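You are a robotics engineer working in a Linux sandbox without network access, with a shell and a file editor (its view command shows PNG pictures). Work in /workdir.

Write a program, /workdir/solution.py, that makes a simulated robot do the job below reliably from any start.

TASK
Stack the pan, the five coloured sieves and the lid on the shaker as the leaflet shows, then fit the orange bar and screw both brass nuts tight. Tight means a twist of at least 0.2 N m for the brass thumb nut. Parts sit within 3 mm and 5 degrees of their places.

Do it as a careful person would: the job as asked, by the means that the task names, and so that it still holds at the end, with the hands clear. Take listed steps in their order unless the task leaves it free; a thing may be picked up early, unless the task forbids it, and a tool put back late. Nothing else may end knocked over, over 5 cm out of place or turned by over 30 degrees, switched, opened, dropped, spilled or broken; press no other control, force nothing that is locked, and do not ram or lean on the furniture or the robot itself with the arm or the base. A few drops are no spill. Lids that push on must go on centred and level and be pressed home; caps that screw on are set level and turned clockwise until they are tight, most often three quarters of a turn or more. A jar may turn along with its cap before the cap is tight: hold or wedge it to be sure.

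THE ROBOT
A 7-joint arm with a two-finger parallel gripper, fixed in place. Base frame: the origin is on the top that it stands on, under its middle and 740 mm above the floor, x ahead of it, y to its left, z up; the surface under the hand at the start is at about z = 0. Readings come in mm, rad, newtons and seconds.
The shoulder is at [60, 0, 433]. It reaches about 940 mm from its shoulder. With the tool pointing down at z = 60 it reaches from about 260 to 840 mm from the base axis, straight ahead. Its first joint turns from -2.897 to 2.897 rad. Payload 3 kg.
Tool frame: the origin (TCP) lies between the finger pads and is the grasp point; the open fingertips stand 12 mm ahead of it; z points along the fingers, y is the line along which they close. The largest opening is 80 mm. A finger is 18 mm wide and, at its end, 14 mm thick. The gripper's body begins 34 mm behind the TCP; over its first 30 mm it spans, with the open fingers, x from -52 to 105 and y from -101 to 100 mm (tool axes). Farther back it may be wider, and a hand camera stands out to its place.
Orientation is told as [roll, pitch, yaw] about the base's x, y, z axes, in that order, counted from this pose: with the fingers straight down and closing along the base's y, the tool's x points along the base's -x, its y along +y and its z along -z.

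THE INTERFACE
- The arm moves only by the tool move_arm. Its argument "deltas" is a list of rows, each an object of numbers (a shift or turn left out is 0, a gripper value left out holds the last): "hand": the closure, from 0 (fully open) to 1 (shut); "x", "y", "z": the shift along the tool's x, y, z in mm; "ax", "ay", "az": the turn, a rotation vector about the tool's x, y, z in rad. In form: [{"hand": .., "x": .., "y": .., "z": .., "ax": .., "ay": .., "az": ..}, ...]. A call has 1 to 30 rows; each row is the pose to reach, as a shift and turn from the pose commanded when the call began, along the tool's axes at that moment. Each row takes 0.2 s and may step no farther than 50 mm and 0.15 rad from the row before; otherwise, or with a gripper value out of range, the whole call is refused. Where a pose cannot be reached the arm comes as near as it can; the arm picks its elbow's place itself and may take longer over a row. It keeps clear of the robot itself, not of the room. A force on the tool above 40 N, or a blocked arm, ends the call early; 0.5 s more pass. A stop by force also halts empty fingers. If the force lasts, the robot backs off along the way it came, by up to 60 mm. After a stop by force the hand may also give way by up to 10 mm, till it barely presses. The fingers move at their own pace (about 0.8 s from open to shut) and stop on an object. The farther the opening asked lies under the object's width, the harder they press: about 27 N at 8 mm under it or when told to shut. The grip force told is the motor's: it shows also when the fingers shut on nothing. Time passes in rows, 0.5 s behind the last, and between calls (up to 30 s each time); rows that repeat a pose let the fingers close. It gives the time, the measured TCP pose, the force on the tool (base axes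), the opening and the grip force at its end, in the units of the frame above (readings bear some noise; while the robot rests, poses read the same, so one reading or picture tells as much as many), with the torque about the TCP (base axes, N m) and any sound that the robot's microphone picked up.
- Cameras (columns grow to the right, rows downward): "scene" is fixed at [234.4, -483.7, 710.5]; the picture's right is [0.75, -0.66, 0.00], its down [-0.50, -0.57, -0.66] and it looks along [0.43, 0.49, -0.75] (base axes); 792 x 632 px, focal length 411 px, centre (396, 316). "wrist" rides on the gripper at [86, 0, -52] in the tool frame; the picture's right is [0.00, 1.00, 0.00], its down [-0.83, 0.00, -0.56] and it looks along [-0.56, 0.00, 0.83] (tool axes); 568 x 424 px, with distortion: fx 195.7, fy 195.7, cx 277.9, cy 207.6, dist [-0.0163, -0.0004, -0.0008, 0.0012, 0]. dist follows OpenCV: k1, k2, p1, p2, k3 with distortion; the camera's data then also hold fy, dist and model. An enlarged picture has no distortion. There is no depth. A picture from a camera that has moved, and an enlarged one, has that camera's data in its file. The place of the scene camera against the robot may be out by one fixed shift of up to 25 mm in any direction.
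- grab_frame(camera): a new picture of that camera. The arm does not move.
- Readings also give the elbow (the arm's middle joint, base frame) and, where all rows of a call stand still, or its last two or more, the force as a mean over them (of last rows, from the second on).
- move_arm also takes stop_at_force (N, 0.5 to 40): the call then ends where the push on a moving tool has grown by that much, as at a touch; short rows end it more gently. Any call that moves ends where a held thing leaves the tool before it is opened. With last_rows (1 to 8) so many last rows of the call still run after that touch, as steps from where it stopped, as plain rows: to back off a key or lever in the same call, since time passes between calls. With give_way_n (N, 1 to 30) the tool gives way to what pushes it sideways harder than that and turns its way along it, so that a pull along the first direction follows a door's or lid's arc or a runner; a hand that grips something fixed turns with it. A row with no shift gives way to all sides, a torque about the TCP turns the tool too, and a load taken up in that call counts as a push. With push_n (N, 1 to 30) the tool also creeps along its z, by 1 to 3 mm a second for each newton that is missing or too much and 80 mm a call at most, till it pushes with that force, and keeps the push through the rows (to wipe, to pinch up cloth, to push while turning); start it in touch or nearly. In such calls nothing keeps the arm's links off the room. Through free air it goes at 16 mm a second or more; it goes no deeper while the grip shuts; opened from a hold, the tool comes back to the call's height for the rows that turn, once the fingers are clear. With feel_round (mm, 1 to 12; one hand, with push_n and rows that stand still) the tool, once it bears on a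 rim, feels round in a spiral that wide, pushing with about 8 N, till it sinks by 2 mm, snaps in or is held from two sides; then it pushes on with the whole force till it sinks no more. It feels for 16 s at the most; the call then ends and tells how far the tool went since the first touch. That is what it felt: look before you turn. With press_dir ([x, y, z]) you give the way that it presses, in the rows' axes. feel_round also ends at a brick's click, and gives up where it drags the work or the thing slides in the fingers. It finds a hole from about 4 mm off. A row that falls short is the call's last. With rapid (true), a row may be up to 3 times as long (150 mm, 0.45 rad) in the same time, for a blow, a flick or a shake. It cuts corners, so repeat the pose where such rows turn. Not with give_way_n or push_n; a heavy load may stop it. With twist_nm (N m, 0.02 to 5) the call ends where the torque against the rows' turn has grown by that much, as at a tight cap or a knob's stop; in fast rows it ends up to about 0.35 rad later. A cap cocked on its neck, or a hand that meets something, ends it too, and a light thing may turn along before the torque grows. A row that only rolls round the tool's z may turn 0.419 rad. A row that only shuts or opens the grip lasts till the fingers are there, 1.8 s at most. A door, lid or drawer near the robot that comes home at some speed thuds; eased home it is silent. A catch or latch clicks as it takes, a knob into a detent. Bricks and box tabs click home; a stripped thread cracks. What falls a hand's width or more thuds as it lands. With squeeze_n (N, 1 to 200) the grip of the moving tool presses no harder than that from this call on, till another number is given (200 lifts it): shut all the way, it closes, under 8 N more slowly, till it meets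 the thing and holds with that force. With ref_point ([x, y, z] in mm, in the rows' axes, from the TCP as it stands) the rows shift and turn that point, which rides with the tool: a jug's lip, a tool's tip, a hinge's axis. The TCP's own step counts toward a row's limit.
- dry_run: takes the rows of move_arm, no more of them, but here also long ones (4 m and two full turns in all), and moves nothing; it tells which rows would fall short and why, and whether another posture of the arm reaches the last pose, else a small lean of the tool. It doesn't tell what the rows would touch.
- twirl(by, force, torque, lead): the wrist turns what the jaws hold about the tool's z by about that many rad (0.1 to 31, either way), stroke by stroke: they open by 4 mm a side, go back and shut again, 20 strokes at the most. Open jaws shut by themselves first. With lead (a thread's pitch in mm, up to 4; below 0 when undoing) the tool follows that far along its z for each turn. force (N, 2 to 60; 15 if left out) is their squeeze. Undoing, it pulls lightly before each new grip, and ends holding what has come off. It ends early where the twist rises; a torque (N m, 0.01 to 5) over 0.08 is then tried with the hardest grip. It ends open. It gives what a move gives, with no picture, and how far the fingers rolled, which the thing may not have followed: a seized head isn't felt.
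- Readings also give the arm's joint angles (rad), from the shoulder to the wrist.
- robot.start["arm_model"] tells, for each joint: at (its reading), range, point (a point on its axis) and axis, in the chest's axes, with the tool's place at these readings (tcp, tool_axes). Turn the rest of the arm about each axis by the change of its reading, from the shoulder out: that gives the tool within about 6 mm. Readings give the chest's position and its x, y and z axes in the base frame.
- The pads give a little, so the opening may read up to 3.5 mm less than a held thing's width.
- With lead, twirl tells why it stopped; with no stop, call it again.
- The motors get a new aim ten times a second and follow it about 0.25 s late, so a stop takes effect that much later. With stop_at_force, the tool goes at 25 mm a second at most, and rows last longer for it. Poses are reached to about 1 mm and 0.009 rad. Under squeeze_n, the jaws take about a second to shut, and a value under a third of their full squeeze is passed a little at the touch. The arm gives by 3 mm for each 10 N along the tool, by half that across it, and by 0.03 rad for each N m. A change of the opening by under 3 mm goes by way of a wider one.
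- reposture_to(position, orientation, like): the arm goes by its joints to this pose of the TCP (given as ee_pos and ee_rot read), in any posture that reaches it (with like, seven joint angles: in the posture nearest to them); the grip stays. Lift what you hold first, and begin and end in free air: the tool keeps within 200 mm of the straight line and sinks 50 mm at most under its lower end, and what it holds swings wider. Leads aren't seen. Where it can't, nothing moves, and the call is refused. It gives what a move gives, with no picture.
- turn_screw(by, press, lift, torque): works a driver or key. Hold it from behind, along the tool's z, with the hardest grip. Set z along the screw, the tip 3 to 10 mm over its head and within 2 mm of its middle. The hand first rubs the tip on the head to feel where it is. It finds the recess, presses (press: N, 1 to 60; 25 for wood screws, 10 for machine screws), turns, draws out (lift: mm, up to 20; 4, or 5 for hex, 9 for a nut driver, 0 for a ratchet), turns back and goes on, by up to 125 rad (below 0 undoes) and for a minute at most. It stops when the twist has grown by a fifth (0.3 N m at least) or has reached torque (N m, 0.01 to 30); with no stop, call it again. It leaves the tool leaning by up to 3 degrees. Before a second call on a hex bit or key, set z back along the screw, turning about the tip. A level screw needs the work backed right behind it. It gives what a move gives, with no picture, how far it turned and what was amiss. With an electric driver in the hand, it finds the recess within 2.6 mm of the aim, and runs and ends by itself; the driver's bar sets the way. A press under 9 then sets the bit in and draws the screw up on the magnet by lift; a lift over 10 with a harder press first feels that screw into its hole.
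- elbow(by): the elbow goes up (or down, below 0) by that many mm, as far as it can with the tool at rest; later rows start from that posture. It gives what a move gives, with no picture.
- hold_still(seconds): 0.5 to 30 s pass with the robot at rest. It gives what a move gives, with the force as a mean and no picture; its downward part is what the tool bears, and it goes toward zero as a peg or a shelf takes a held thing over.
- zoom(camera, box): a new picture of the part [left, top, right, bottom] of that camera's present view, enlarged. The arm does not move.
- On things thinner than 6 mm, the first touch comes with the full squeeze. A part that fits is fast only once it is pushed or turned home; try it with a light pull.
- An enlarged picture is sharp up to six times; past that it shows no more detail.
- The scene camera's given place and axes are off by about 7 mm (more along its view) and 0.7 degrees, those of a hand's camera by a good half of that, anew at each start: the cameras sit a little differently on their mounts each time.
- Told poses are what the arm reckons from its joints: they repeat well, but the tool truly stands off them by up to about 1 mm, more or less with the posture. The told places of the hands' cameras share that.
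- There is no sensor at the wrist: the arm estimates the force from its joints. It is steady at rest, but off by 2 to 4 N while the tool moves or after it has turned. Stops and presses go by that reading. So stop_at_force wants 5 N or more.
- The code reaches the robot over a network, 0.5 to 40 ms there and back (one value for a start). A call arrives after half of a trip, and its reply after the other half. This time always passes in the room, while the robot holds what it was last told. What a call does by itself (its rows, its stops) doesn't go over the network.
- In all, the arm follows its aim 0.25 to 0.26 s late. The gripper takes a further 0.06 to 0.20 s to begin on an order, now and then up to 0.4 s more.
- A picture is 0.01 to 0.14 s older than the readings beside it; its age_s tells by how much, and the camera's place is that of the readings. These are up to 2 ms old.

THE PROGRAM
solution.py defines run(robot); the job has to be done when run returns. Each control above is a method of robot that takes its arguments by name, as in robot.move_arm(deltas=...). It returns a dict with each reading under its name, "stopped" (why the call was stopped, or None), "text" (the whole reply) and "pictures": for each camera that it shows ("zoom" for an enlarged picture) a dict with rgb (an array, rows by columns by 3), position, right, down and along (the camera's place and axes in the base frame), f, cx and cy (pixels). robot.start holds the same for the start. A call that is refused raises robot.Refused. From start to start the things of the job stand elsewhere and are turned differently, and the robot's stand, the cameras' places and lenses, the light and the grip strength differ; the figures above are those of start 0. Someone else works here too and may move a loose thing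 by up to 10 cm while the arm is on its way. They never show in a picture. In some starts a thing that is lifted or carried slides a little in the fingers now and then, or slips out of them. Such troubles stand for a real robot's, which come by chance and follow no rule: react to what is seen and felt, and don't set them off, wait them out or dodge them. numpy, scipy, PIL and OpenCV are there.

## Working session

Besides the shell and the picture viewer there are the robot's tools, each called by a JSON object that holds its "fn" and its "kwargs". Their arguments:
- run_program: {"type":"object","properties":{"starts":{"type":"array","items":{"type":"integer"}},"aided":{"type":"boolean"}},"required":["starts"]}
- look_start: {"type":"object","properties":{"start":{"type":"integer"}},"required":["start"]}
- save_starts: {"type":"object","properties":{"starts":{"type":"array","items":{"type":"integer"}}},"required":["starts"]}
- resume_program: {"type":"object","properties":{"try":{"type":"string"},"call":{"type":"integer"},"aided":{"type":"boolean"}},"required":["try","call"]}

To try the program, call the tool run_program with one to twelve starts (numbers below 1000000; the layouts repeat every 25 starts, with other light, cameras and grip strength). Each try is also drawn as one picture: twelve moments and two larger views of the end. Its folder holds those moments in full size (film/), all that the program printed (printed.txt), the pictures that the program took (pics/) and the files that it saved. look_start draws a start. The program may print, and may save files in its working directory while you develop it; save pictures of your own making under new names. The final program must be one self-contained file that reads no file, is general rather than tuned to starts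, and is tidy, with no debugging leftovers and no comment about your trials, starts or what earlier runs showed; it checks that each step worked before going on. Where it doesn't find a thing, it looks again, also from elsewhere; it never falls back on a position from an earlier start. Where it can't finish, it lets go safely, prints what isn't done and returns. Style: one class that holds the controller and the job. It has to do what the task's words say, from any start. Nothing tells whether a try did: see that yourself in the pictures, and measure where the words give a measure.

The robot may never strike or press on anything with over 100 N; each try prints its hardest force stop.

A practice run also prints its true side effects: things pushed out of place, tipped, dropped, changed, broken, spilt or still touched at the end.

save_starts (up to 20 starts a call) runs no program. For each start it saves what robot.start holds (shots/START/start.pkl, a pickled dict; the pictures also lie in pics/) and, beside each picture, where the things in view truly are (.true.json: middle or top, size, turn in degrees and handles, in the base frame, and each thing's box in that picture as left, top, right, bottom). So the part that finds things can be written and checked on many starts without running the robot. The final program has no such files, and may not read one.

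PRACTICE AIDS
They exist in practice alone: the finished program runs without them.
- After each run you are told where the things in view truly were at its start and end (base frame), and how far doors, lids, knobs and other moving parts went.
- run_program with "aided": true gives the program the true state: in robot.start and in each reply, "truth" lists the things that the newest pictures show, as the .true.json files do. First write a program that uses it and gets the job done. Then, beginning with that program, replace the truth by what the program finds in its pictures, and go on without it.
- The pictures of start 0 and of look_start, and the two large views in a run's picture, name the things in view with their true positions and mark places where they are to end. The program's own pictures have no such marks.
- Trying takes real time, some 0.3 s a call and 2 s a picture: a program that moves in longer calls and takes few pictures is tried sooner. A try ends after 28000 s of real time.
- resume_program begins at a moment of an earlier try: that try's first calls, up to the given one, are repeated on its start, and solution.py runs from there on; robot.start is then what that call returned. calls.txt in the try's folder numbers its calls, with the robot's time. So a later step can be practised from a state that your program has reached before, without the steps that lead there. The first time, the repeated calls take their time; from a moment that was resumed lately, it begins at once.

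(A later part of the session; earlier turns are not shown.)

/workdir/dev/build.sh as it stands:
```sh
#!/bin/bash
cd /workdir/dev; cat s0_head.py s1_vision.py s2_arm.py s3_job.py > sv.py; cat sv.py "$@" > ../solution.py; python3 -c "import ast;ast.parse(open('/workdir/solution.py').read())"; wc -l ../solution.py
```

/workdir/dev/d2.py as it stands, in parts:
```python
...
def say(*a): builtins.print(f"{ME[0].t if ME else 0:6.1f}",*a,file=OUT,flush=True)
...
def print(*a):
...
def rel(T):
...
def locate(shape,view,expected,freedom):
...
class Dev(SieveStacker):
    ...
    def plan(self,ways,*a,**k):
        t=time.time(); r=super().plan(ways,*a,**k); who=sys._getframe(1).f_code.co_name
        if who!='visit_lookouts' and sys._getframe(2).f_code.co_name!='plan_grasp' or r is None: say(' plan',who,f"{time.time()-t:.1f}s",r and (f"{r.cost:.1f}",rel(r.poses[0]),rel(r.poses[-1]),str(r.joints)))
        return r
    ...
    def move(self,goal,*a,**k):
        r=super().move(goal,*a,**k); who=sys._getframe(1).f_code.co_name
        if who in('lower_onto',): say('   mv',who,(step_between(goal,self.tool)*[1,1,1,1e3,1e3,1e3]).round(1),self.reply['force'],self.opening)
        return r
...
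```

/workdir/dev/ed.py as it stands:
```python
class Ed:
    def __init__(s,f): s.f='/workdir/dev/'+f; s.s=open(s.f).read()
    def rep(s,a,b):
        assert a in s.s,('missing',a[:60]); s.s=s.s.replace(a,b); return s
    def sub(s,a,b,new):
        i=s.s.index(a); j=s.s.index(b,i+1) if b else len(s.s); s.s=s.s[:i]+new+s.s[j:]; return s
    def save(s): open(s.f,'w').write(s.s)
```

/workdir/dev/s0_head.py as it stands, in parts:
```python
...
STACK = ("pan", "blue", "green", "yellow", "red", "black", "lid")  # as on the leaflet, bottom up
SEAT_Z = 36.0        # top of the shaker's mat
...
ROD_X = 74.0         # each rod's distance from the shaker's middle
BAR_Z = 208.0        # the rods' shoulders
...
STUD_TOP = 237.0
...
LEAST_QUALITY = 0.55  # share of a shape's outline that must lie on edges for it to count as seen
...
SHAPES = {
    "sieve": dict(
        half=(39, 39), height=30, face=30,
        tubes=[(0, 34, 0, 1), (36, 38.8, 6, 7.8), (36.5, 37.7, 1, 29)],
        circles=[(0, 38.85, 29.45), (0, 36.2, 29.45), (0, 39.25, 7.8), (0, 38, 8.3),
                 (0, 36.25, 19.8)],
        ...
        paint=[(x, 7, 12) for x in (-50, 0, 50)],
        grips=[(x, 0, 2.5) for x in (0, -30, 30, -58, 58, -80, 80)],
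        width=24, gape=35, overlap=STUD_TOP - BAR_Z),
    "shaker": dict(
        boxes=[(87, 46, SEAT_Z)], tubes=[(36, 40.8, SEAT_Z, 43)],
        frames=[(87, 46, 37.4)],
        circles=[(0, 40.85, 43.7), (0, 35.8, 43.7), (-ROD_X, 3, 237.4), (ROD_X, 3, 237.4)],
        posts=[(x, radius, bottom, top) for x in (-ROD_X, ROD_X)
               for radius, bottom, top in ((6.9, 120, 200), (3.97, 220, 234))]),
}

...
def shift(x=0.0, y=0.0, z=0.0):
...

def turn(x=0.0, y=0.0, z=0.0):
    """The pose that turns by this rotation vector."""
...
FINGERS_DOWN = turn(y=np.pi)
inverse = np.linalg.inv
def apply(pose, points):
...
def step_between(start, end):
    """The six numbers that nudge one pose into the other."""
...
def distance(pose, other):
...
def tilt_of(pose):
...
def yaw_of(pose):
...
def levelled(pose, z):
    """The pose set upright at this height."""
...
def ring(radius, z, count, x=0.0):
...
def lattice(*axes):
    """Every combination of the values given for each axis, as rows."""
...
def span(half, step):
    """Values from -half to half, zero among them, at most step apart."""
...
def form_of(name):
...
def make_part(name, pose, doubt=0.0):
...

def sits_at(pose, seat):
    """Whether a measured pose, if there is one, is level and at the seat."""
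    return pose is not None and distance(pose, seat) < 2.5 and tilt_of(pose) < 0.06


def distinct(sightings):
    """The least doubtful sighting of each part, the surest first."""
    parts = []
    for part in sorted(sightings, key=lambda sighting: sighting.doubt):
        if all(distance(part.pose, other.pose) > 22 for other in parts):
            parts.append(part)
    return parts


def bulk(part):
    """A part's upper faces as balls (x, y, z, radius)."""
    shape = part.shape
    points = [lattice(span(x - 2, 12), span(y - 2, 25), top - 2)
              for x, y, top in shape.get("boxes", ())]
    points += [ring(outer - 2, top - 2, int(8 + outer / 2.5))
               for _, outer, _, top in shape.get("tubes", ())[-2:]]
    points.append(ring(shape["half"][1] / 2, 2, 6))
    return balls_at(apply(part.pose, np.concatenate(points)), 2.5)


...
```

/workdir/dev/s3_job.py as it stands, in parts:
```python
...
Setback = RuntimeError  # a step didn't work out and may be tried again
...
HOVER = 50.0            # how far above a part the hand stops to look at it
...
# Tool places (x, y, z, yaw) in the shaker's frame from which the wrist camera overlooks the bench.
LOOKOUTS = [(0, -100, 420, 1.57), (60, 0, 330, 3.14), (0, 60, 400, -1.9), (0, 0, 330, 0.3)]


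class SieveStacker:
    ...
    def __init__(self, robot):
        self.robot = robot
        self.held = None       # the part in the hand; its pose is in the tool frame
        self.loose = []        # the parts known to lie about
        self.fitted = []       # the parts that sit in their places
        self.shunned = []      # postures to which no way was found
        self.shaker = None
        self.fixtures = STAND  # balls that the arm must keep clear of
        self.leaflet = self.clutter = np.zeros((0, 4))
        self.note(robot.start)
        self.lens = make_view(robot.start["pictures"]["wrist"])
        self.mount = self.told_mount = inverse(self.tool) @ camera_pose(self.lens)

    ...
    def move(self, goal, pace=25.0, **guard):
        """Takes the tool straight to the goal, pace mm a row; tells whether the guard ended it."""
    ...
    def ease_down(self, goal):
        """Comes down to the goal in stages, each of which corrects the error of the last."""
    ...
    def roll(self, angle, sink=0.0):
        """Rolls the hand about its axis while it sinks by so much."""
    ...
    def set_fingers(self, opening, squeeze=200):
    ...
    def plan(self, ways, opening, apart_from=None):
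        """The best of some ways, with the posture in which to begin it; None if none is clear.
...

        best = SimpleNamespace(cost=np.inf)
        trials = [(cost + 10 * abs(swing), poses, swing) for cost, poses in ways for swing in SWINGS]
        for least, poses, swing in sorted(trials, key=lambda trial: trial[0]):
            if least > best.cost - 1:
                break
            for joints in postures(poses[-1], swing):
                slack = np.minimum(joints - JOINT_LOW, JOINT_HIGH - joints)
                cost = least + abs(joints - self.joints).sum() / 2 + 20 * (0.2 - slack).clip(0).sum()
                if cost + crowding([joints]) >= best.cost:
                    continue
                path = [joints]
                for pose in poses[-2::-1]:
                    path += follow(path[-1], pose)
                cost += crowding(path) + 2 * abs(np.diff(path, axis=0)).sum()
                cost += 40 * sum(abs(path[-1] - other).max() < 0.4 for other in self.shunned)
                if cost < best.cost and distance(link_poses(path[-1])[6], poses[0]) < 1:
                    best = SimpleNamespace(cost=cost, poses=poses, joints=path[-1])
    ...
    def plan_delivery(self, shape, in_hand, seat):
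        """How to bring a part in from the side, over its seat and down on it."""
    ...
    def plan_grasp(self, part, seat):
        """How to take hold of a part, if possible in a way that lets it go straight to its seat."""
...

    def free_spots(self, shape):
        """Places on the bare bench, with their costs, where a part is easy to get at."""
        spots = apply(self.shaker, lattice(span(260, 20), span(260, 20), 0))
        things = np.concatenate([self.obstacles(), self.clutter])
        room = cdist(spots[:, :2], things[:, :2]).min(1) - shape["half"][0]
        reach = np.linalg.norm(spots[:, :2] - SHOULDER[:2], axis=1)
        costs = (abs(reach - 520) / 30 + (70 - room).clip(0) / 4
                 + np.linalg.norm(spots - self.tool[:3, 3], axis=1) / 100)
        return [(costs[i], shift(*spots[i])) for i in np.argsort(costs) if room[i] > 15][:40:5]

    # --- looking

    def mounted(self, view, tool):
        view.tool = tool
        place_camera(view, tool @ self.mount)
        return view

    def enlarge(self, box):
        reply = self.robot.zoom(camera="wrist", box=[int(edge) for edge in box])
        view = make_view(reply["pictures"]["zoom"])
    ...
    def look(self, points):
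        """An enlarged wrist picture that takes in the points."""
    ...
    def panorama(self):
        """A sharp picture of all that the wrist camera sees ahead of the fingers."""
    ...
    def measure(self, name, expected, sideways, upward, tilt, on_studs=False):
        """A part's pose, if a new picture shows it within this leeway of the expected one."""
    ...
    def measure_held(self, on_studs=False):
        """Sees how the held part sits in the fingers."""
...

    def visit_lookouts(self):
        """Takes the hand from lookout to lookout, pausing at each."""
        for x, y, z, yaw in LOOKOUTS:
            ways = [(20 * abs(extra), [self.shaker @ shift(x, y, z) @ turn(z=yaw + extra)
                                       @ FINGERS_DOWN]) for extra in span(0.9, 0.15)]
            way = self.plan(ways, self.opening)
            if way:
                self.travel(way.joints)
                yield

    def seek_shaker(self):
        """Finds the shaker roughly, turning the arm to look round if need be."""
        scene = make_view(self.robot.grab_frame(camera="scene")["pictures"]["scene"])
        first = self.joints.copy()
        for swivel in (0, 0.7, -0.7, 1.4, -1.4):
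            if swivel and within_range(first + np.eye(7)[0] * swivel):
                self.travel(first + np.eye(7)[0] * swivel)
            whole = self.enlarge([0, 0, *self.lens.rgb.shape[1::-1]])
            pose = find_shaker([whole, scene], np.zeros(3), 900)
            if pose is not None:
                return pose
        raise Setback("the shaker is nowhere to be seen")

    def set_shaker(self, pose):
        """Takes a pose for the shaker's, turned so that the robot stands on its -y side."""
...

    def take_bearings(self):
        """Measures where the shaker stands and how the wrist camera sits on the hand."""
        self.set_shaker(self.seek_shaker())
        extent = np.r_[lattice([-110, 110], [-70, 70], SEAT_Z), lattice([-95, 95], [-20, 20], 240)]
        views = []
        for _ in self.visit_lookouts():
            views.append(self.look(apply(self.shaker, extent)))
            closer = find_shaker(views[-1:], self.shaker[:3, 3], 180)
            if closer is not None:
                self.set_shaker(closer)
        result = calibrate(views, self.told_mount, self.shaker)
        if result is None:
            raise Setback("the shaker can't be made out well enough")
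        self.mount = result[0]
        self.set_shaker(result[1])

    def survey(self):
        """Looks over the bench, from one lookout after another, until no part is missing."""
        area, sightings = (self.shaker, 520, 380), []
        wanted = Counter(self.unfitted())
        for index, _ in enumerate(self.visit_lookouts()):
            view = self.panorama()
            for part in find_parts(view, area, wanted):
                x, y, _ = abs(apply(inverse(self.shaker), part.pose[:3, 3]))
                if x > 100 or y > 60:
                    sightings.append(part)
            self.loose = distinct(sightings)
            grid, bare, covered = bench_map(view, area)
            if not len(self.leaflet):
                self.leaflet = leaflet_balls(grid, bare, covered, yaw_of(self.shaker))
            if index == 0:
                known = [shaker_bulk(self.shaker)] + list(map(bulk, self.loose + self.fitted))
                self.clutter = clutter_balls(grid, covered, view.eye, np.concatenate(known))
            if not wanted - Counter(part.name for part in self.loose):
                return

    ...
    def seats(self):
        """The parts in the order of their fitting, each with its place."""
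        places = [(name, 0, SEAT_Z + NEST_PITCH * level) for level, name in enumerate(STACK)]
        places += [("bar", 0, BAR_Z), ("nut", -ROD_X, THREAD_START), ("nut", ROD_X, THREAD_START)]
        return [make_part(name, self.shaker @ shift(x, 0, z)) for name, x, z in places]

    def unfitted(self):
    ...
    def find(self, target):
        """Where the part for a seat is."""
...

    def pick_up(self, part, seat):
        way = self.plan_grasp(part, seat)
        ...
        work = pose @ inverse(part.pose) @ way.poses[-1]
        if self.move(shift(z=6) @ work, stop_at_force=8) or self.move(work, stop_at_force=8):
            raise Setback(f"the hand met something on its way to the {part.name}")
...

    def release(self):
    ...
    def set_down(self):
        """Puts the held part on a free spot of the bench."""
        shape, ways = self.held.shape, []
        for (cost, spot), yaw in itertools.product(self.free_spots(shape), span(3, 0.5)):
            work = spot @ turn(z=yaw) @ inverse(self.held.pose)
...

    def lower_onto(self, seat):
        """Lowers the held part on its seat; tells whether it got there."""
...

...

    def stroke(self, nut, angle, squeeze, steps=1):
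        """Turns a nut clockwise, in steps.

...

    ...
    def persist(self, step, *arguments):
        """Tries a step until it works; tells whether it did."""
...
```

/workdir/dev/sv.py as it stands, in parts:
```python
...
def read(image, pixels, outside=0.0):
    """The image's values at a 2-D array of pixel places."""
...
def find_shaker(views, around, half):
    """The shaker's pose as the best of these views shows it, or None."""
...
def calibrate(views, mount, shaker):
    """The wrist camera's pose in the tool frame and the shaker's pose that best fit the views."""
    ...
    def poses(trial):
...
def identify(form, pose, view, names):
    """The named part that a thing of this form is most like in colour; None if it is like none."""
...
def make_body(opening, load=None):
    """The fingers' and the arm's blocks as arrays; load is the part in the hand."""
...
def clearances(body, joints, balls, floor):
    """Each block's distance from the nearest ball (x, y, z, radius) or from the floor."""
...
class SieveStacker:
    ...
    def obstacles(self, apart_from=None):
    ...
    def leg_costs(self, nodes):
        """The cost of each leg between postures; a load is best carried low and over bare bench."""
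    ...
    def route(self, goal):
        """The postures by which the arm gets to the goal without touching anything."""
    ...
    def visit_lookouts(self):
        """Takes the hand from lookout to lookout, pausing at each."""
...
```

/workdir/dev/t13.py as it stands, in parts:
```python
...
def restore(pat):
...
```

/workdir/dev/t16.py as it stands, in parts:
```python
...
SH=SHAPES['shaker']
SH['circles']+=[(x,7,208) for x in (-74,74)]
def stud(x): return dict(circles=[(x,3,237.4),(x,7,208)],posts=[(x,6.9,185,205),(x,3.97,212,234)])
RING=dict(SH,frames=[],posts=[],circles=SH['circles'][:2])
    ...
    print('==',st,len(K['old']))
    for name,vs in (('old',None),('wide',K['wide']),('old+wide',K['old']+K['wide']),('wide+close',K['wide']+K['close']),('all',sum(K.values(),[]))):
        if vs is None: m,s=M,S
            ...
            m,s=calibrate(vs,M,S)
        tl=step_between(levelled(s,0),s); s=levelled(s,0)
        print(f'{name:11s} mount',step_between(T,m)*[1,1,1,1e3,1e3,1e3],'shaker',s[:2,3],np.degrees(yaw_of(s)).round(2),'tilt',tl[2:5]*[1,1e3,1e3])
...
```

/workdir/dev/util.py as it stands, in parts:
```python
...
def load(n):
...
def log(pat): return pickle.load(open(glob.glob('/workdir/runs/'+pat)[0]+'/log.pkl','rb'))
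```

```bash
cd /workdir/dev && python3 - <<'EOF'
from ed import Ed
Ed('s0_head.py').sub('''    "shaker": dict(''','''}

# ---''','''    "shaker": dict(
        boxes=[(87.5, 45.5, 34.5)], tubes=[(36.3, 40.7, 35, 40.5)], frames=[(88, 46, 35)],
        circles=[(0, 41.05, 41), (0, 36.1, 41)] + [
            (x, radius, z) for x in (-ROD_X, ROD_X) for radius, z in ((7, BAR_Z), (3, STUD_TOP))],
        posts=[(x, radius, bottom, top) for x in (-ROD_X, ROD_X)
               for radius, bottom, top in ((6.95, 150, 203), (3.97, 214, 234))]),
''').save()
e=Ed('t16.py').rep("SH['circles']+=[(x,7,208) for x in (-74,74)]\n","").rep("237.4","237").rep("; s=levelled(s,0)","").rep("(('old',None),","(('old',K['old']),('old1+wide4',K['old'][:1]+K['wide'][::2]),").rep(",('wide+close',K['wide']+K['close']),('all',sum(K.values(),[]))","").save()
EOF
./build.sh; (python3 t16.py 5 14 2 > /tmp/a.txt & python3 t16.py 19 15 18 > /tmp/b.txt; wait; cat /tmp/a.txt /tmp/b.txt | sed 's/shaker.*//;s/0\.0/0/g')
```

```text
1298 ../solution.py
== 5 4
old         mount [ 2.13 -0.61 -8.05  1.27 -0.13 -6.37] 
      close (0.2,-0.5) (-0.2,-1.0) (0.3,-1.5) (0.6,-0.9) (0.4,-0.8) (0.3,-0.6) (0.2,-0.4) (0.4,-0.4)      lean (-0.4,-0.1) (-0,-1.0) (0,-1.2)      low (1.0,-2.5) (1.5,-2.4)
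old1+wide4  mount [ 1.77  0.15 -7.17  4.1   0.27 -9.59] 
      close (0,-0.1) (0.1,-0.1) (0.1,-0.1) (-0.1,-0) (-0.2,-0.1) (0.2,0.3) (0.4,0) (0.1,-0.3)      lean (-0.4,0.3) (-0.7,0.7) (0,-0.1)      low (0.7,-1.7)? (0.6,-2.3)
wide        mount [  1.98  -0.79  -8.31  -0.85  -0.48 -10.54] 
      close (-0,0.2) (-0.1,0.1) (0,-0.1) (-0,0.1) (-0,-0.2) (0.1,0) (0.1,0) (0,-0.1)      lean (-0.4,0.4) (-0.4,0.4) (-0.1,0.2)      low (0.5,-1.2) (0.6,-1.4)
old+wide    mount [  1.89  -0.75  -8.3   -0.69   03 -11.24] 
      close (-0,0.1) (-0,0.1) (0,-0.1) (-0,0.1) (-0,-0.2) (0.2,0) (0.2,-0) (0.1,-0.2)      lean (-0.4,0.4) (-0.4,0.4) (-0.1,0.1)      low (0.4,-1.2) (0.6,-1.5)
== 14 4
old         mount [-3.68 -3.61  1.72  3.11  3.65 -2.7 ] 
      close (0,-0) (0.4,0.2) (0.1,0.4) (0.2,0.4) (-0.2,0.2) (-0,0.4) (0.4,-0.1) (-0.4,-0.4)      lean (0.4,-0.2) (0.3,0.3) (0.2,0.2)      low (0.1,0.5) (-0.3,0.4)
old1+wide4  mount [-3.43 -3.85  1.69  2.28  3.08 -1.51] 
      close (0.2,-0) (0.2,0.1) (-0,0) (0.4,0.1) (-0,-0) (-0.2,0.1) (0.3,-0) (-0.2,-0.4)      lean (0.3,-0.2) (0.5,-0.3) (0.1,-0.1)      low (0.1,0.2) (0,0.3)
wide        mount [-3.34 -3.87  1.93  2.5   2.45 -0.59] 
      close (0.2,0.1) (0.1,0) (0,-0.1) (0.6,0.2) (0.1,0) (-0.1,0.1) (0.2,-0) (-0.2,-0.3)      lean (0.3,-0.2) (0.6,-0.4) (0.2,-0.3)      low (0.3,-0) (0.2,0.2)
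old+wide    mount [-3.39 -3.86  1.86  2.46  2.73 -1.1 ] 
      close (0.2,0.1) (0.1,0) (-0,-0.1) (0.5,0.2) (0,0.1) (-0.1,0.1) (0.2,-0) (-0.3,-0.2)      lean (0.2,-0.2) (0.5,-0.3) (0.1,-0.2)      low (0.2,0.1) (0,0.3)
== 2 4
old         mount [ 0.72  3.21 -0.65 -3.29  2.6  -7.98] 
      close (-0,0.1) (0.2,0.2) (0.2,0.5) (-0,0.4) (0.1,-0.1) (0.1,-0.4) (0.2,-0.4) (-0.1,-0.3)      lean (0,-0.4) (0.4,0.2) (0.1,0.3)      low (-0.2,0.1) (-0.5,0.2)
old1+wide4  mount [ 1.13  3.19 -0.69 -3.2   0.71 -5.41] 
      close (-0.1,-0) (-0.1,0.1) (-0.1,0.1) (-0.1,0) (-0,0) (-0.2,-0.2) (0,-0.1) (-0.2,0)      lean (-0.2,-0.1) (0.1,-0.3) (-0.2,-0)      low (-0.2,0.1) (-0.3,0.3)
wide        mount [ 1.26  3.24 -0.66 -3.13 -0.36 -4.15] 
      close (-0,-0.1) (0,0) (-0,0.2) (-0.1,0) (0,0.1) (-0.1,-0.1) (0.1,-0.1) (-0.1,0)      lean (-0.1,-0.1) (0.1,-0.2) (-0,0)      low (-0.1,0.1) (-0.2,0.3)
old+wide    mount [ 1.08  3.23 -0.66 -3.18  0.77 -5.03] 
      close (-0,-0.1) (0,0) (-0,0.2) (-0.1,0) (0,0.1) (-0.1,-0.1) (0.1,-0.1) (-0.1,-0)      lean (-0.1,-0.2) (0.2,-0.2) (-0,0)      low (-0.1,0.1) (-0.3,0.3)
== 19 6
old         mount [-3.6   3.6  -5.69 -5.23 -2.22 -1.72] 
      close (-0.2,0.1) (-0.2,-0.1) (-0.1,-0.3) (-0.1,-0.2) (0.1,-0.2) (-0,-0.1) (0.1,-0.2) (0.2,0.1)      lean (-0.2,0) (0.2,-0.4) (-0,-0.2)      low (0.1,-0.2) (0.2,-0.1)
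old1+wide4  mount [-3.82  3.73 -5.68 -5.07 -1.32 -2.23] 
      close (-0.2,0) (0,-0) (-0,-0) (-0.2,-0.1) (-0,-0) (0.1,0.2) (0.3,-0.1) (0.2,0.1)      lean (-0,0.1) (0.1,-0.1) (0.1,0)      low (0.2,-0) (0.1,-0.1)
wide        mount [-3.71  3.69 -5.7  -5.4  -2.15 -1.96] 
      close (-0.2,0) (0,-0) (-0,-0) (-0.2,-0.1) (-0.1,-0.1) (0.1,0.2) (0.3,-0.2) (0.1,0)      lean (0,0.1) (0.1,-0) (0.1,0.1)      low (0.3,0) (0.1,-0.1)
old+wide    mount [-3.78  3.73 -5.73 -5.05 -1.66 -2.33] 
      close (-0.2,0) (-0,-0) (-0,-0) (-0.2,-0.1) (-0.1,-0.1) (0.1,0.1) (0.3,-0.2) (0.1,0)      lean (-0,0) (0.1,-0.1) (0.1,0)      low (0.2,-0) (0.1,-0.1)
== 15 4
old         mount [ 3.68  4.16 -3.11 -08 -4.08  6.49] 
      close (-0.1,-0) (-0.2,-0.3) (0.2,-0.5) (0.1,0.2) (0.4,0.4) (0.2,-0.1) (-0.2,0.2) (-0.2,0.7)      lean (-0.1,0.1) (0.4,-0.5) (0.1,-0.6)      low (-0.1,0.2) (0.1,0.6)
old1+wide4  mount [ 3.57  4.62 -2.81  1.11 -3.72  4.01] 
      close (0,-0.1) (0,0.1) (-0.1,0.1) (-0.3,0.3) (-0,0.1) (-0,0) (0,0.1) (-0.2,0.1)      lean (0.1,0) (-0.2,0.2) (-0,-0)      low (-0.3,0.5) (-0.2,0.2)
wide        mount [ 3.51  4.6  -2.79  0.91 -3.1   4.01] 
      close (0.1,-0.1) (0,0.1) (-0.1,-0) (-0.3,0.2) (-0,0) (-0,0) (0,0.1) (-0.2,0.1)      lean (0.1,0) (-0.1,0.1) (-0,-0.1)      low (-0.3,0.5) (-0.1,0.2)
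old+wide    mount [ 3.58  4.56 -2.92  0.84 -3.49  4.48] 
      close (0.1,-0.1) (0,0.1) (-0.1,-0) (-0.2,0.2) (0,0) (-0,-0) (0,0.1) (-0.2,0.1)      lean (0.1,0.1) (-0.1,0.1) (0,-0.1)      low (-0.2,0.5) (-0.1,0.3)
== 18 4
old         mount [-3.59  3.03  0.46  5.37 -3.26  4.82] 
      close (0.4,-0.9) (0.4,-0.5) (0.1,-0.5) (0.2,-0.2) (0.2,-0.2) (0.2,-0.1) (-0.1,-0.1) (-0,0.1)      lean (-0.1,-0) (0.3,-1.0) (0.2,-0.8)      low (0.5,-0.7) (0.6,-0.4)
old1+wide4  mount [-3.72  3.3   1.05  6.73 -2.93  0.85] 
      close (0.3,-0.4) (0.4,0) (-0,0.2) (-0.1,0.4) (0,-0.1) (0.1,-0) (-0.2,-0.1) (-0.2,0.1)      lean (-0.3,0) (0.1,-0.2) (0.1,-0.3)      low (0.2,-0.6) (0.1,-0.5)
wide        mount [-3.62  3.19  0.94  5.72 -3.22  1.73] 
      close (0.3,-0.3) (0.3,0.1) (-0.1,0.2) (-0.1,0.4) (-0.1,-0) (0,0.1) (-0.2,0.1) (-0.2,0.2)      lean (-0.3,0.2) (-0,-0.2) (-0,-0.2)      low (0.2,-0.5) (0.2,-0.5)
old+wide    mount [-3.69  3.21  0.82  5.96 -2.78  1.59] 
      close (0.3,-0.4) (0.4,0) (-0.1,0.1) (-0.1,0.3) (0,-0.1) (0.1,0) (-0.2,-0) (-0.2,0.1)      lean (-0.3,0.1) (0,-0.2) (0,-0.3)      low (0.2,-0.5) (0.2,-0.4)
```

```bash
cd /workdir/runs && grep -h 'meas.*measure_held' 02[46]_*/out.txt | awk -F'd \\[' '{split($2,a,/[] ]+/); m=0; for(i in a){v=a[i]+0; if(v<0)v=-v; if(v>m)m=v}; if(m>2.5) print}' | cut -c1-140 | head -40; grep -h -B1 'PRINT.*slipped' 02[46]_*/out.txt | grep NOTE | cut -c1-220
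```

```text
  55.7   meas 12 measure_held/set_down/persist pan q0.77 (38.1,-259.6,50.2|z -0.008,-0.004,1.0|x -172) d [ 2.6 -0.6  0.2]
 461.3   meas 88 measure_held nut q0.94 (-74.4,-124.3,254.5|z 0.001,0.004,1.0|x -165) d [ 0.7 -1.  -2.9]
 319.2   meas 64 measure_held bar q0.92 (-0.5,-124.0,252.1|z -0.000,0.001,1.0|x 180) d [-0.  -1.  -3.1]
 203.4   meas 42 measure_held/lower_onto red q0.97 (0.4,0.0,159.4|z 0.002,-0.007,1.0|x 0) d [-0.1 -0.1 -4.1]
 264.1   meas 52 measure_held black q0.95 (-0.7,-125.8,180.6|z -0.002,0.005,1.0|x -165) d [ 0.9  0.7 -5.8]
 294.7   meas 57 measure_held lid q0.75 (-0.6,-124.4,205.9|z 0.007,-0.012,1.0|x 15) d [-0.7  0.1 -4.7]
 425.6   meas 85 measure_held nut q0.96 (-74.1,-124.1,254.1|z -0.014,-0.000,1.0|x 15) d [-0.1  0.4 -3.3]
 230.7   NOTE travel (110.4,134.9,110.7|z -0.011,-0.006,-1.0|x -27) [1.5, -0.3, 0.6] 0.0 stopped: the held thing left the tool; the commanded pose is now the measured one
 340.2   NOTE travel (-77.5,-109.1,270.3|z -0.032,0.002,-1.0|x 180) [0.7, -0.9, -0.5] 0.0 stopped: the held thing left the tool; the commanded pose is now the measured one
 324.1   NOTE travel (-0.8,-124.5,234.1|z 0.003,-0.002,-1.0|x -150) [0.4, -0.1, -0.9] 0.0 stopped: the held thing left the tool; the commanded pose is now the measured one
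```

```bash
cd /workdir/runs && sed -n 1,45p 026_start9/out.txt | cut -c1-210
```

```text
  21.6 FIT pan
  38.7  survey 94.2s blue(-185.2,-50.8,0.0) green(144.0,-141.9,0.0) bar(18.6,130.4,0.0) nut(235.4,-169.3,0.0) red(9.2,-152.2,0.0) nut(346.4,-86.3,0.0) yellow(-146.5,128.8,0.0) lid(253.8,102.8,0.0) black(-319.6,
  38.7  plan plan_grasp 1.7s ('20.3', '(232.9,-12.9,77.0|z 0.000,-0.000,-1.0|x 90)', '(232.9,-12.9,27.0|z 0.000,-0.000,-1.0|x 90)', '[-0.4   0.92 -0.17  1.65  0.24  0.59  1.65]')
  50.8   route 1.9s (125.0,0.0,320.0|z -0.000,0.000,-1.0|x -2)
  59.3   meas 17 pick_up/pick_up pan q0.86 (196.0,-13.7,0.6|z 0.002,0.005,1.0|x -0) d [ 0.1 -0.8  0.6]
  65.1  plan plan_delivery 1.1s ('13.6', '(-0.2,-162.2,93.2|z -0.002,0.002,-1.0|x 0)', '(-0.2,-37.2,63.2|z -0.002,0.002,-1.0|x 0)', '[-1.09  0.49  0.17  2.55 -0.65  0.13 -2.66]')
  65.1   route 1.2s (125.0,-240.0,110.0|z -0.000,0.000,-1.0|x 79)
  74.2   meas 18 measure_held pan q0.93 (0.7,-125.3,66.0|z 0.015,0.001,1.0|x -90) d [0.2 0.6 0.1]
  76.2   meas 19 measure_held/lower_onto pan q0.95 (0.5,-0.1,66.5|z 0.011,-0.003,1.0|x -90) d [ 0.1 -0.1  0. ]
  81.9    mv lower_onto [ 0.4 -0.7 -1.   1.3  3.3  5.4] [1.0, -0.4, 1.4] 2.3
  81.9   meas 20 measure_held/lower_onto pan q0.91 (0.6,0.8,37.0|z -0.001,-0.005,1.0|x -90) d [-0.1 -0.1  0.2]
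  84.7   meas 21  pan q0.88 (0.1,0.6,36.8|z 0.006,0.000,1.0|x -90) d [-0.6  0.1  0.8]
  86.7 FIT blue
  86.7  plan plan_grasp 0.8s ('13.2', '(-166.7,-18.7,77.0|z -0.000,0.000,-1.0|x -30)', '(-166.7,-18.7,27.0|z -0.000,0.000,-1.0|x -30)', '[-0.27  0.47  0.    2.92 -0.   -0.26 -2.1 ]')
  89.0   route 9.5s (-125.0,-0.0,320.0|z -0.000,-0.000,-1.0|x -31) (-125.0,-0.0,200.0|z -0.000,-0.000,-1.0|x -31)
 101.3   meas 22 pick_up/pick_up blue q0.99 (-185.2,-52.0,0.5|z 0.005,-0.002,1.0|x 0) d [ 0.1 -1.2  0.5]
 107.2  plan plan_delivery 0.4s ('8.2', '(-0.8,-162.4,117.8|z 0.002,-0.006,-1.0|x -180)', '(-0.8,-37.4,87.8|z 0.002,-0.006,-1.0|x -180)', '[-1.    0.4   0.13  2.61 -0.39  0.15  0.29]')
 107.2   route 9.3s (-250.0,130.0,110.0|z -0.000,-0.000,-1.0|x -136) (-125.0,130.0,110.0|z -0.000,-0.000,-1.0|x -152) (250.0,130.0,110.0|z 0.000,-0.000,-1.0|x -39) (125.0,-130.0,110.0|z -0.000,-0.000,-1.0|x -59
 126.9   meas 23 measure_held blue q0.97 (-1.4,-125.0,90.4|z -0.005,0.007,1.0|x -150) d [ 1.5 -0.3  0.3]
 128.9   meas 24 measure_held/lower_onto blue q0.97 (-1.6,-0.8,89.6|z -0.005,0.009,1.0|x -150) d [ 0.1 -0.   0.1]
 134.4    mv lower_onto [-0.1  0.1 -1.1 -2.9 -7.7 -4. ] [-0.1, 0.2, 1.1] 3.1
 134.4   meas 25 measure_held/lower_onto blue q0.96 (0.1,0.2,60.9|z -0.007,-0.003,1.0|x -150) d [-0. -0. -0.]
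 136.9   meas 26  blue q0.96 (0.5,0.1,60.7|z -0.003,0.000,1.0|x -150) d [-0.5  0.2  0.7]
 138.8 FIT green
 138.8  plan plan_grasp 0.1s ('4.4', '(134.4,-177.7,77.0|z 0.000,-0.000,-1.0|x 165)', '(134.4,-177.7,27.0|z 0.000,-0.000,-1.0|x 165)', '[-0.81  0.69  0.    2.13 -0.    0.32  0.23]')
 142.3   meas 27 pick_up/pick_up green q0.98 (143.9,-141.6,0.3|z -0.004,0.002,1.0|x 0) d [-0.   0.3  0.3]
 148.2  plan plan_delivery 0.1s ('3.4', '(0.0,-162.0,141.5|z -0.004,-0.004,-1.0|x 180)', '(0.0,-37.0,111.5|z -0.004,-0.004,-1.0|x 180)', '[-0.76  0.31 -0.02  2.64  0.01  0.2   0.  ]')
 150.3   meas 28 measure_held green q0.95 (-0.8,-124.6,115.3|z -0.002,0.009,1.0|x 15) d [-0.5  0.   0.9]
 152.1   meas 29 measure_held/lower_onto green q0.97 (-0.3,-0.2,115.1|z -0.007,0.002,1.0|x 15) d [ 0.1 -0.  -0.1]
 157.8    mv lower_onto [ 0.4  0.2 -1.1  4.5  2.8 -0.2] [0.7, 0.0, 0.5] 2.9
 157.8   meas 30 measure_held/lower_onto green q0.95 (-0.5,0.2,84.7|z 0.004,0.001,1.0|x 15) d [-0.   0.1  0.1]
 160.6   meas 31  green q0.96 (0.1,0.4,84.5|z -0.003,0.001,1.0|x 15) d [0.2 0.3 0.5]
 162.7 FIT yellow
 162.7  plan plan_grasp 0.2s ('5.7', '(-109.5,128.8,77.0|z 0.000,0.000,-1.0|x -90)', '(-109.5,128.8,27.0|z 0.000,0.000,-1.0|x -90)', '[-0.03  0.53  0.    2.55  0.    0.05 -0.81]')
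 164.5   route 2.3s (-125.0,-0.0,320.0|z -0.000,-0.000,-1.0|x -151)
 170.4   meas 32 pick_up/pick_up yellow q0.99 (-144.4,129.2,0.6|z 0.001,-0.004,1.0|x 0) d [2.1 0.3 0.6]
 176.2  plan plan_delivery 0.1s ('3.5', '(0.6,-162.0,164.8|z -0.004,0.001,-1.0|x 180)', '(0.6,-37.0,134.8|z -0.004,0.001,-1.0|x 180)', '[-0.74  0.23 -0.04  2.65  0.04  0.26 -0.03]')
 176.2   route 0.8s (250.0,130.0,110.0|z 0.000,-0.000,-1.0|x -111) (250.0,-130.0,110.0|z -0.000,-0.000,-1.0|x -176)
 183.8   meas 33 measure_held yellow q0.96 (0.2,-125.0,138.7|z -0.003,0.003,1.0|x -90) d [ 0.  -0.   0.8]
 185.6   meas 34 measure_held/lower_onto yellow q0.97 (-0.7,0.3,138.9|z -0.007,-0.001,1.0|x -90) d [ 0.  0. -0.]
 191.3   NOTE move (0.7,-36.9,134.6|z -0.009,0.003,-1.0|x -180) [-0.9, -0.1, -0.7] 3.1 stopped in row 6: the force on the tool changed by as much as was asked; the commanded pose now lies on the row's line, as 
 191.3    mv lower_onto [ 0.   0.1 -0.9 -2.3  0.3 -0.8] [-0.9, -0.1, -0.7] 3.1
 191.3   meas 35 measure_held/lower_onto yellow q0.98 (0.0,0.2,108.7|z -0.001,-0.003,1.0|x -90) d [-0.   0.1  0. ]
 193.8   meas 36  yellow q0.98 (0.2,-0.1,108.5|z -0.004,0.001,1.0|x -90) d [0.1 0.2 0.5]
 195.6 FIT red
```

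```bash
cd /workdir/runs && for f in 0*/out.txt; do grep -H -A1 'NOTE.*left the tool\|PRINT.*slipped' $f | grep 'left the tool\|slipped' | sed 's/stopped: the held.*//; s/\/out.txt//' | cut -c1-150; done | tail -44
```

```text
019_start0:  46.9 PRINT the pan slipped out of the fingers
019_start0: 253.3   NOTE travel (-0.1,-124.7,234.5|z 0.001,-0.005,-1.0|x -30) [-0.4, -1.6, -0.8] 0.0 
019_start0: 253.3 PRINT the lid slipped out of the fingers
019_start0: 348.2   NOTE travel (73.1,-202.6,93.1|z -0.067,0.033,-1.0|x -6) [0.5, -1.0, -2.5] 0.0 
019_start0: 348.2 PRINT the nut slipped out of the fingers
019_start0: 375.6   NOTE travel (175.2,-103.6,65.8|z -0.036,0.143,-1.0|x -75) [0.4, 0.8, -2.7] 0.0 
019_start0: 375.6 PRINT the nut slipped out of the fingers
019_start3:  99.8 PRINT the blue slipped out of the fingers
022_start1: 431.4   NOTE roll (-74.1,0.5,234.9|z 0.003,0.002,-1.0|x 5) [1.6, 1.5, -1.9] 26.2 stopped in row 11: the held thing left the tool; the comm
024_start4: 230.7   NOTE travel (110.4,134.9,110.7|z -0.011,-0.006,-1.0|x -27) [1.5, -0.3, 0.6] 0.0 
024_start4: 230.7 PRINT the black slipped out of the fingers
026_start11:  51.8 PRINT the pan slipped out of the fingers
026_start11:  77.2 PRINT the pan slipped out of the fingers
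026_start11: 228.6 PRINT the yellow slipped out of the fingers
026_start11: 256.8 PRINT the yellow slipped out of the fingers
026_start13: 245.2 PRINT the lid slipped out of the fingers
026_start13: 268.9 PRINT the lid slipped out of the fingers
026_start2: 340.2   NOTE travel (-77.5,-109.1,270.3|z -0.032,0.002,-1.0|x 180) [0.7, -0.9, -0.5] 0.0 
026_start2: 340.2 PRINT the bar slipped out of the fingers
026_start9: 205.2 PRINT the red slipped out of the fingers
026_start9: 257.2 PRINT the black slipped out of the fingers
026_start9: 324.1   NOTE travel (-0.8,-124.5,234.1|z 0.003,-0.002,-1.0|x -150) [0.4, -0.1, -0.9] 0.0 
026_start9: 324.1 PRINT the lid slipped out of the fingers
```

```bash
cd /workdir/dev && cat > t18.py <<'EOF'
from t13 import *
s=restore('027_start19'); s.opening=80
S,L=log('027_start19')
import re
txt=open('../runs/027_start19/calls.txt').read().split('\n')[:12]
for t in txt: print(t[:260])
EOF
python3 t18.py
```

```text
1 0.1 s grab_frame
2 0.2 s zoom
3 7.5 s reposture_to
4 7.5 s zoom
5 10.9 s reposture_to
6 10.9 s zoom
7 11.6 s grab_frame
8 11.6 s zoom
9 18.7 s reposture_to
10 18.7 s zoom
11 22.1 s reposture_to
12 22.1 s zoom
```

```bash
cd /workdir/dev && cat > t18.py <<'EOF'
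from t13 import *
s=restore('027_start19'); s.opening=80
s.joints=np.array(pickle.load(open('../shots/19/start.pkl','rb'))['joint angles'])
def travel(goal):
    print(s.joints,'->',goal)
    body,balls=make_body(80),s.obstacles()
    print('  straight gaps',np.array([clearances(body,q,balls,30).min() for q in np.linspace(s.joints,goal,12)]).round(),np.array([clearances(body,q,balls,30).argmin() for q in np.linspace(s.joints,goal,12)]), s.leg_costs(np.array([s.joints,goal]))[0,1])
    try: print(len(s.route(goal))); s.joints=goal
    except Exception as e: print(e)
s.travel=travel
for _ in s.visit_lookouts(): pass
EOF
python3 t18.py
```

```text
[ 0.23 -0.34  0.03  2.48  0.01  1.    0.24] -> [-0.65 -0.21 -0.    2.34  0.    1.02 -1.43]
  straight gaps [ 83.  85.  90.  99. 109. 121. 134. 147. 159. 169. 176. 185.] [15 15 15 15 15 15 15 15 15  0  0 15] 634.5517445696265
1
[-0.65 -0.21 -0.    2.34  0.    1.02 -1.43] -> [-0.49  0.14  0.    2.17  0.    0.83 -2.84]
  straight gaps [185. 179. 166. 154. 143. 134. 125. 116. 107. 100.  93.  89.] [15  1  1  1  1  1  1  1  1  1  1  1] 357.1783429879351
1
[-0.49  0.14  0.    2.17  0.    0.83 -2.84] -> [ 1.38 -1.17 -1.32  2.12 -1.11  1.56 -3.19]
  straight gaps [ 89. 147. 207. 166. 136. 128. 146. 182. 213. 210. 206. 155.] [ 1  0 15 15 15 15 15 15 15 15 15  0] inf
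there is no clear way for the arm
[-0.49  0.14  0.    2.17  0.    0.83 -2.84] -> [-0.45 -0.02  0.    2.37  0.    0.79  0.04]
  straight gaps [ 89.  87.  85.  83.  81.  80.  80.  80.  82.  86.  93. 101.] [1 1 1 1 1 1 1 1 1 1 1 1] 325.55163395074277
1
```

```bash
cd /workdir/dev && cp s3_job.py s3_v026.py && python3 - <<'EOF'
from ed import Ed
Ed('s0_head.py').sub('def distinct(','def bulk(','''def distinct(sightings):
    """The least doubtful sighting of each part. What looks like a nut on the bar is its hole."""
    def covers(part, point):
        (x, y, _), (length, width) = apply(inverse(part.pose), point), part.shape["half"]
        return np.hypot(max(abs(x) - length + width, 0), y) < width + 9

    parts = []
    for part in sorted(sightings, key=lambda sighting: (sighting.name == "nut", sighting.doubt)):
        if not any(covers(other, part.pose[:3, 3]) for other in parts):
            parts.append(part)
    return parts


''').sub('def sits_at(','def distinct(','''def sits_at(pose, target, play=2.5):
    """Whether a measured pose, if there is one, is the target's, to within play in height."""
    if pose is None:
        return False
    x, y, z = apply(inverse(target.pose), pose[:3, 3])
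    return np.hypot(x, y) < 2.8 and abs(z) + tilt_of(pose) * target.shape["half"][0] < play


''').save()
e=Ed('s3_job.py')
e.rep('''LOOKOUTS = [(0, -100, 420, 1.57), (60, 0, 330, 3.14), (0, 60, 400, -1.9), (0, 0, 330, 0.3)]
''','''LOOKOUTS = [(0, -100, 420, 1.57), (60, 0, 330, 3.14), (0, 60, 400, -1.9), (0, 0, 330, 0.3)]
''')
e.rep('''                cost = least + abs(joints - self.joints).sum() / 2 + 20 * (0.2 - slack).clip(0).sum()
''','''                cost = (least + abs(joints - self.joints).sum() / 2 + 6 * joints[2] ** 2
                        + 20 * (0.2 - slack).clip(0).sum())
''')
e.sub('    def visit_lookouts(','    def seek_shaker(','''    def visit(self, x, y, z, yaw, yaw_leeway=0.9):
        """Takes the hand to a place in the shaker's frame; tells whether it can get there."""
        place = self.shaker @ shift(x, y, z)
        way = self.plan([(12 * abs(extra), [place @ turn(z=yaw + extra) @ FINGERS_DOWN])
                         for extra in span(yaw_leeway, 0.15)], self.opening)
        if way:
            self.travel(way.joints)
        return bool(way)

''')
e.sub('    def take_bearings(','    def survey(','''    def take_bearings(self):
        """Measures where the shaker stands and how the wrist camera sits on the hand."""
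        self.set_shaker(self.seek_shaker())
        self.visit(*LOOKOUTS[0])
        view = self.look(apply(self.shaker, lattice([-110, 110], [-50, 50], [0, STUD_TOP])))
        closer = find_shaker([view], self.shaker[:3, 3], 180)
        if closer is not None:
            self.set_shaker(closer)
        views = [view]
        for x, rolls in ((-ROD_X, (-3.15, -1.58, 0, 1.57)), (ROD_X, (1.57, 0, -1.58, -3.15))):
            self.visit(x, 0, STUD_TOP + 38, yaw_of(inverse(self.shaker) @ self.tool @ FINGERS_DOWN))
            for angle in rolls:
                self.roll(angle - self.joints[6])
                extent = np.r_[ring(55, SEAT_Z, 8), ring(20, STUD_TOP, 8, x)]
                views.append(self.look(apply(self.shaker, extent)))
        result = calibrate(views, self.told_mount, self.shaker)
        if result is None:
            raise Setback("the shaker can't be made out well enough")
        self.mount = result[0]
        self.set_shaker(result[1] @ shift(z=STUD_TOP))

        # The arm's reckoning drifts with its posture, so the ring is measured from down there.
        self.visit(0, -60, 90, np.pi / 2)
        view = self.look(apply(self.shaker, ring(50, SEAT_Z + 5, 8)))
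        foot, quality = locate(SHAPES["shaker"], view, self.shaker, (4, 4, 0.5, 1e-4, 1e-4, 1e-4))
        if quality < LEAST_QUALITY:
            raise Setback("the shaker's ring isn't where it should be")
        self.drift = apply(inverse(self.shaker), foot[:3, 3])[:2] / (STUD_TOP - SEAT_Z)

''')
e.rep('''        for index, _ in enumerate(self.visit_lookouts()):
            view = self.panorama()
''','''        for lookout in LOOKOUTS:
            if not self.visit(*lookout):
                continue
            view = self.panorama()
''').rep("if index == 0:","if lookout is LOOKOUTS[0]:")
e.rep('''        return [make_part(name, self.shaker @ shift(x, 0, z)) for name, x, z in places]
''','''        return [make_part(name, self.shaker @ shift(x, 0, z) @ shift(*self.drift * (STUD_TOP - z)))
                for name, x, z in places]
''')
e.rep('''        self.shaker = None
''','''        self.shaker = None
        self.drift = np.zeros(2)  # how far the stack's axis is off for each mm below the studs
''')
e.rep("if room[i] > 15][:40:5]","if room[i] > 15]").rep("itertools.product(self.free_spots(shape), span(3, 0.5))","itertools.product(self.free_spots(shape)[:40:5], span(3, 0.5))")
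e.sub('    def pick_up(','        if self.move(shift(z=6) @ work','''    def hover_over(self, part, way):
        """Goes to the start of a way to a part, and gives the part's pose as seen from there."""
        self.set_fingers(part.shape["gape"])
        self.travel(way.joints)
        lies_flat = part.pose[2, 3] == 0
        pose = self.measure(part.name, part.pose, *((6, 1.5, 0.01) if lies_flat else (6, 6, 0.1)))
        seen = pose is not None and identify(form_of(part.name), pose, self.view, self.unfitted())
        if not seen or seen.name != part.name:
            raise Setback(f"the {part.name} isn't where it was seen")
        return levelled(pose, 0) if lies_flat else pose

    def slide_clear(self, part):
        """Slides a part that the fingers can't get round to a free spot, under the fingertips."""
        way = self.plan_slide(part)
        if way is None:
            raise Setback(f"the hand can't get at the {part.name}")
        correction = self.hover_over(part, way) @ inverse(part.pose)
        _, touch, end = correction @ way.poses
        self.set_fingers(0)
        self.ease_down(shift(z=3) @ touch)
        self.move(shift(z=-3) @ touch, pace=1.5)
        self.move(shift(z=-3) @ end, stop_at_force=25)
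        part.pose = levelled(self.tool @ inverse(way.poses[1]) @ part.pose, 0)
        self.move(shift(z=HOVER) @ self.tool)
        pose = self.measure(part.name, part.pose, 15, 1.5, 0.01)
        if pose is None:
            raise Setback(f"the {part.name} didn't follow the fingers")
        part.pose = levelled(pose, 0)

    def pick_up(self, part, seat):
        way = self.plan_grasp(part, seat)
        if way is None:
            self.slide_clear(part)
            way = self.plan_grasp(part, seat)
        if way is None:
            raise Setback(f"the fingers can't get round the {part.name}")
        pose = self.hover_over(part, way)
        work = pose @ inverse(part.pose) @ way.poses[-1]
''')
e.rep('''    # --- looking
''','''    def plan_slide(self, part):
        """How to put the shut fingers on a part and draw it straight to a free spot."""
        own, things = bulk(part)[:, :2], np.concatenate([self.obstacles(part), self.clutter])
        top = part.pose @ shift(*part.shape["grips"][0][:2], part.shape["height"] + 12)
        ways = []
        for cost, spot in self.free_spots(part.shape, part.pose):
            pull = (spot - part.pose)[:2, 3]
            room = [(cdist(own + pull * share, things[:, :2]) - things[:, 3]).min()
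                    for share in np.linspace(0, 1, int(np.hypot(*pull) / 15) + 2)]
            if min(room) > min(room[0] - 1, 12):
                for touch in (top @ turn(z=yaw) @ FINGERS_DOWN for yaw in span(3, 0.3)):
                    ways.append((cost, [shift(z=HOVER) @ touch, touch, shift(*pull) @ touch]))
            if len(ways) > 200:
                break
        return self.plan(ways, 0, part)

    # --- looking
''')
e.rep("def free_spots(self, shape):","def free_spots(self, shape, near):").rep("spots - self.tool[:3, 3], axis=1) / 100","spots - near[:3, 3], axis=1) / 30").rep("self.free_spots(shape)[:40:5]","self.free_spots(shape, self.tool)[:40:5]")
e.sub('    def lower_onto(','    def stroke(','''    def lower_onto(self, target):
        """Lowers the held part into its seat, trying a little to each side if it catches."""
        overlap = target.shape["overlap"]
        for offset in np.r_[np.zeros((1, 3)), ring(1.1, 0, 4)]:
            self.measure_held()
            work = shift(*offset) @ target.pose @ inverse(self.held.pose)
            self.ease_down(shift(z=overlap + 2) @ work)
            self.move(shift(z=-0.3) @ work, pace=1.5, stop_at_force=9)
            if sits_at(self.measure_held(on_studs=True), target, play=overlap / 2):
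                return
            self.move(shift(z=overlap + 12) @ work, pace=4)
        raise Setback(f"the {target.name} didn't go down into its place")

    def fit(self, target):
        """Fetches a part and puts it in its place."""
        if not self.held:
            part = self.find(target)
            if sits_at(part.pose, target):
                return
            self.pick_up(part, target.pose)
        way = self.plan_delivery(target.shape, self.held.pose, target.pose)
        if way is None:
            self.set_down()
            raise Setback(f"the {target.name} needs another grip")
        gate, above, work = way.poses
        target.pose = work @ self.held.pose
        self.travel(way.joints)
        pose = self.measure_held()
        if tilt_of(pose) > 0.1 or distance(pose, gate @ inverse(work) @ target.pose) > 9:
            raise Setback(f"the {target.name} has shifted in the fingers")
        self.move(above)
        self.lower_onto(target)
        self.release()
        self.move(shift(z=30) @ self.tool)
        if not sits_at(self.measure(target.name, target.pose, 5, 5, 0.08, on_studs=True), target):
            raise Setback(f"the {target.name} doesn't sit in its place")
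        if target.name in STACK:
            self.move(gate)

''')
e.save()
Ed('s0_head.py').rep("(0, -30, 30, -58, 58, -80, 80)","(0, -30, 30)").save()
Ed('d2.py').rep("who!='visit_lookouts'","who!='visit'").rep("if who in('lower_onto',)","if who in('lower_onto','slide_clear')").rep("""    grip=0
""","""    grip=0
    def take_bearings(self):
        super().take_bearings(); say(' bearings mount',step_between(self.told_mount,self.mount)*[1,1,1,1e3,1e3,1e3],'drift',self.drift*201,'q %.2f'%LAST[0][1],rel(LAST[0][0]))
""").save()
EOF
cat > e9.py <<'EOF'
def run(robot):
    s=Dev(robot); ME.append(s); t=time.time()
    try:
        s.persist(s.take_bearings)
        s.survey()
        bar=[p for p in s.loose if p.name=='bar'][0]
        s.slide_clear(bar)
    except Exception: say('CRASH',traceback.format_exc())
    say('END real',round(time.time()-t),'shaker',s.shaker[:2,3],np.degrees(yaw_of(s.shaker)).round(2))
    pickle.dump((s.shaker,LOG),open('log.pkl','wb'))
    pickle.dump({k:v for k,v in vars(s).items() if k not in('robot','lens','reply','view')},open('state.pkl','wb'))
EOF
./build.sh d2.py
```

```text
1435 ../solution.py
```

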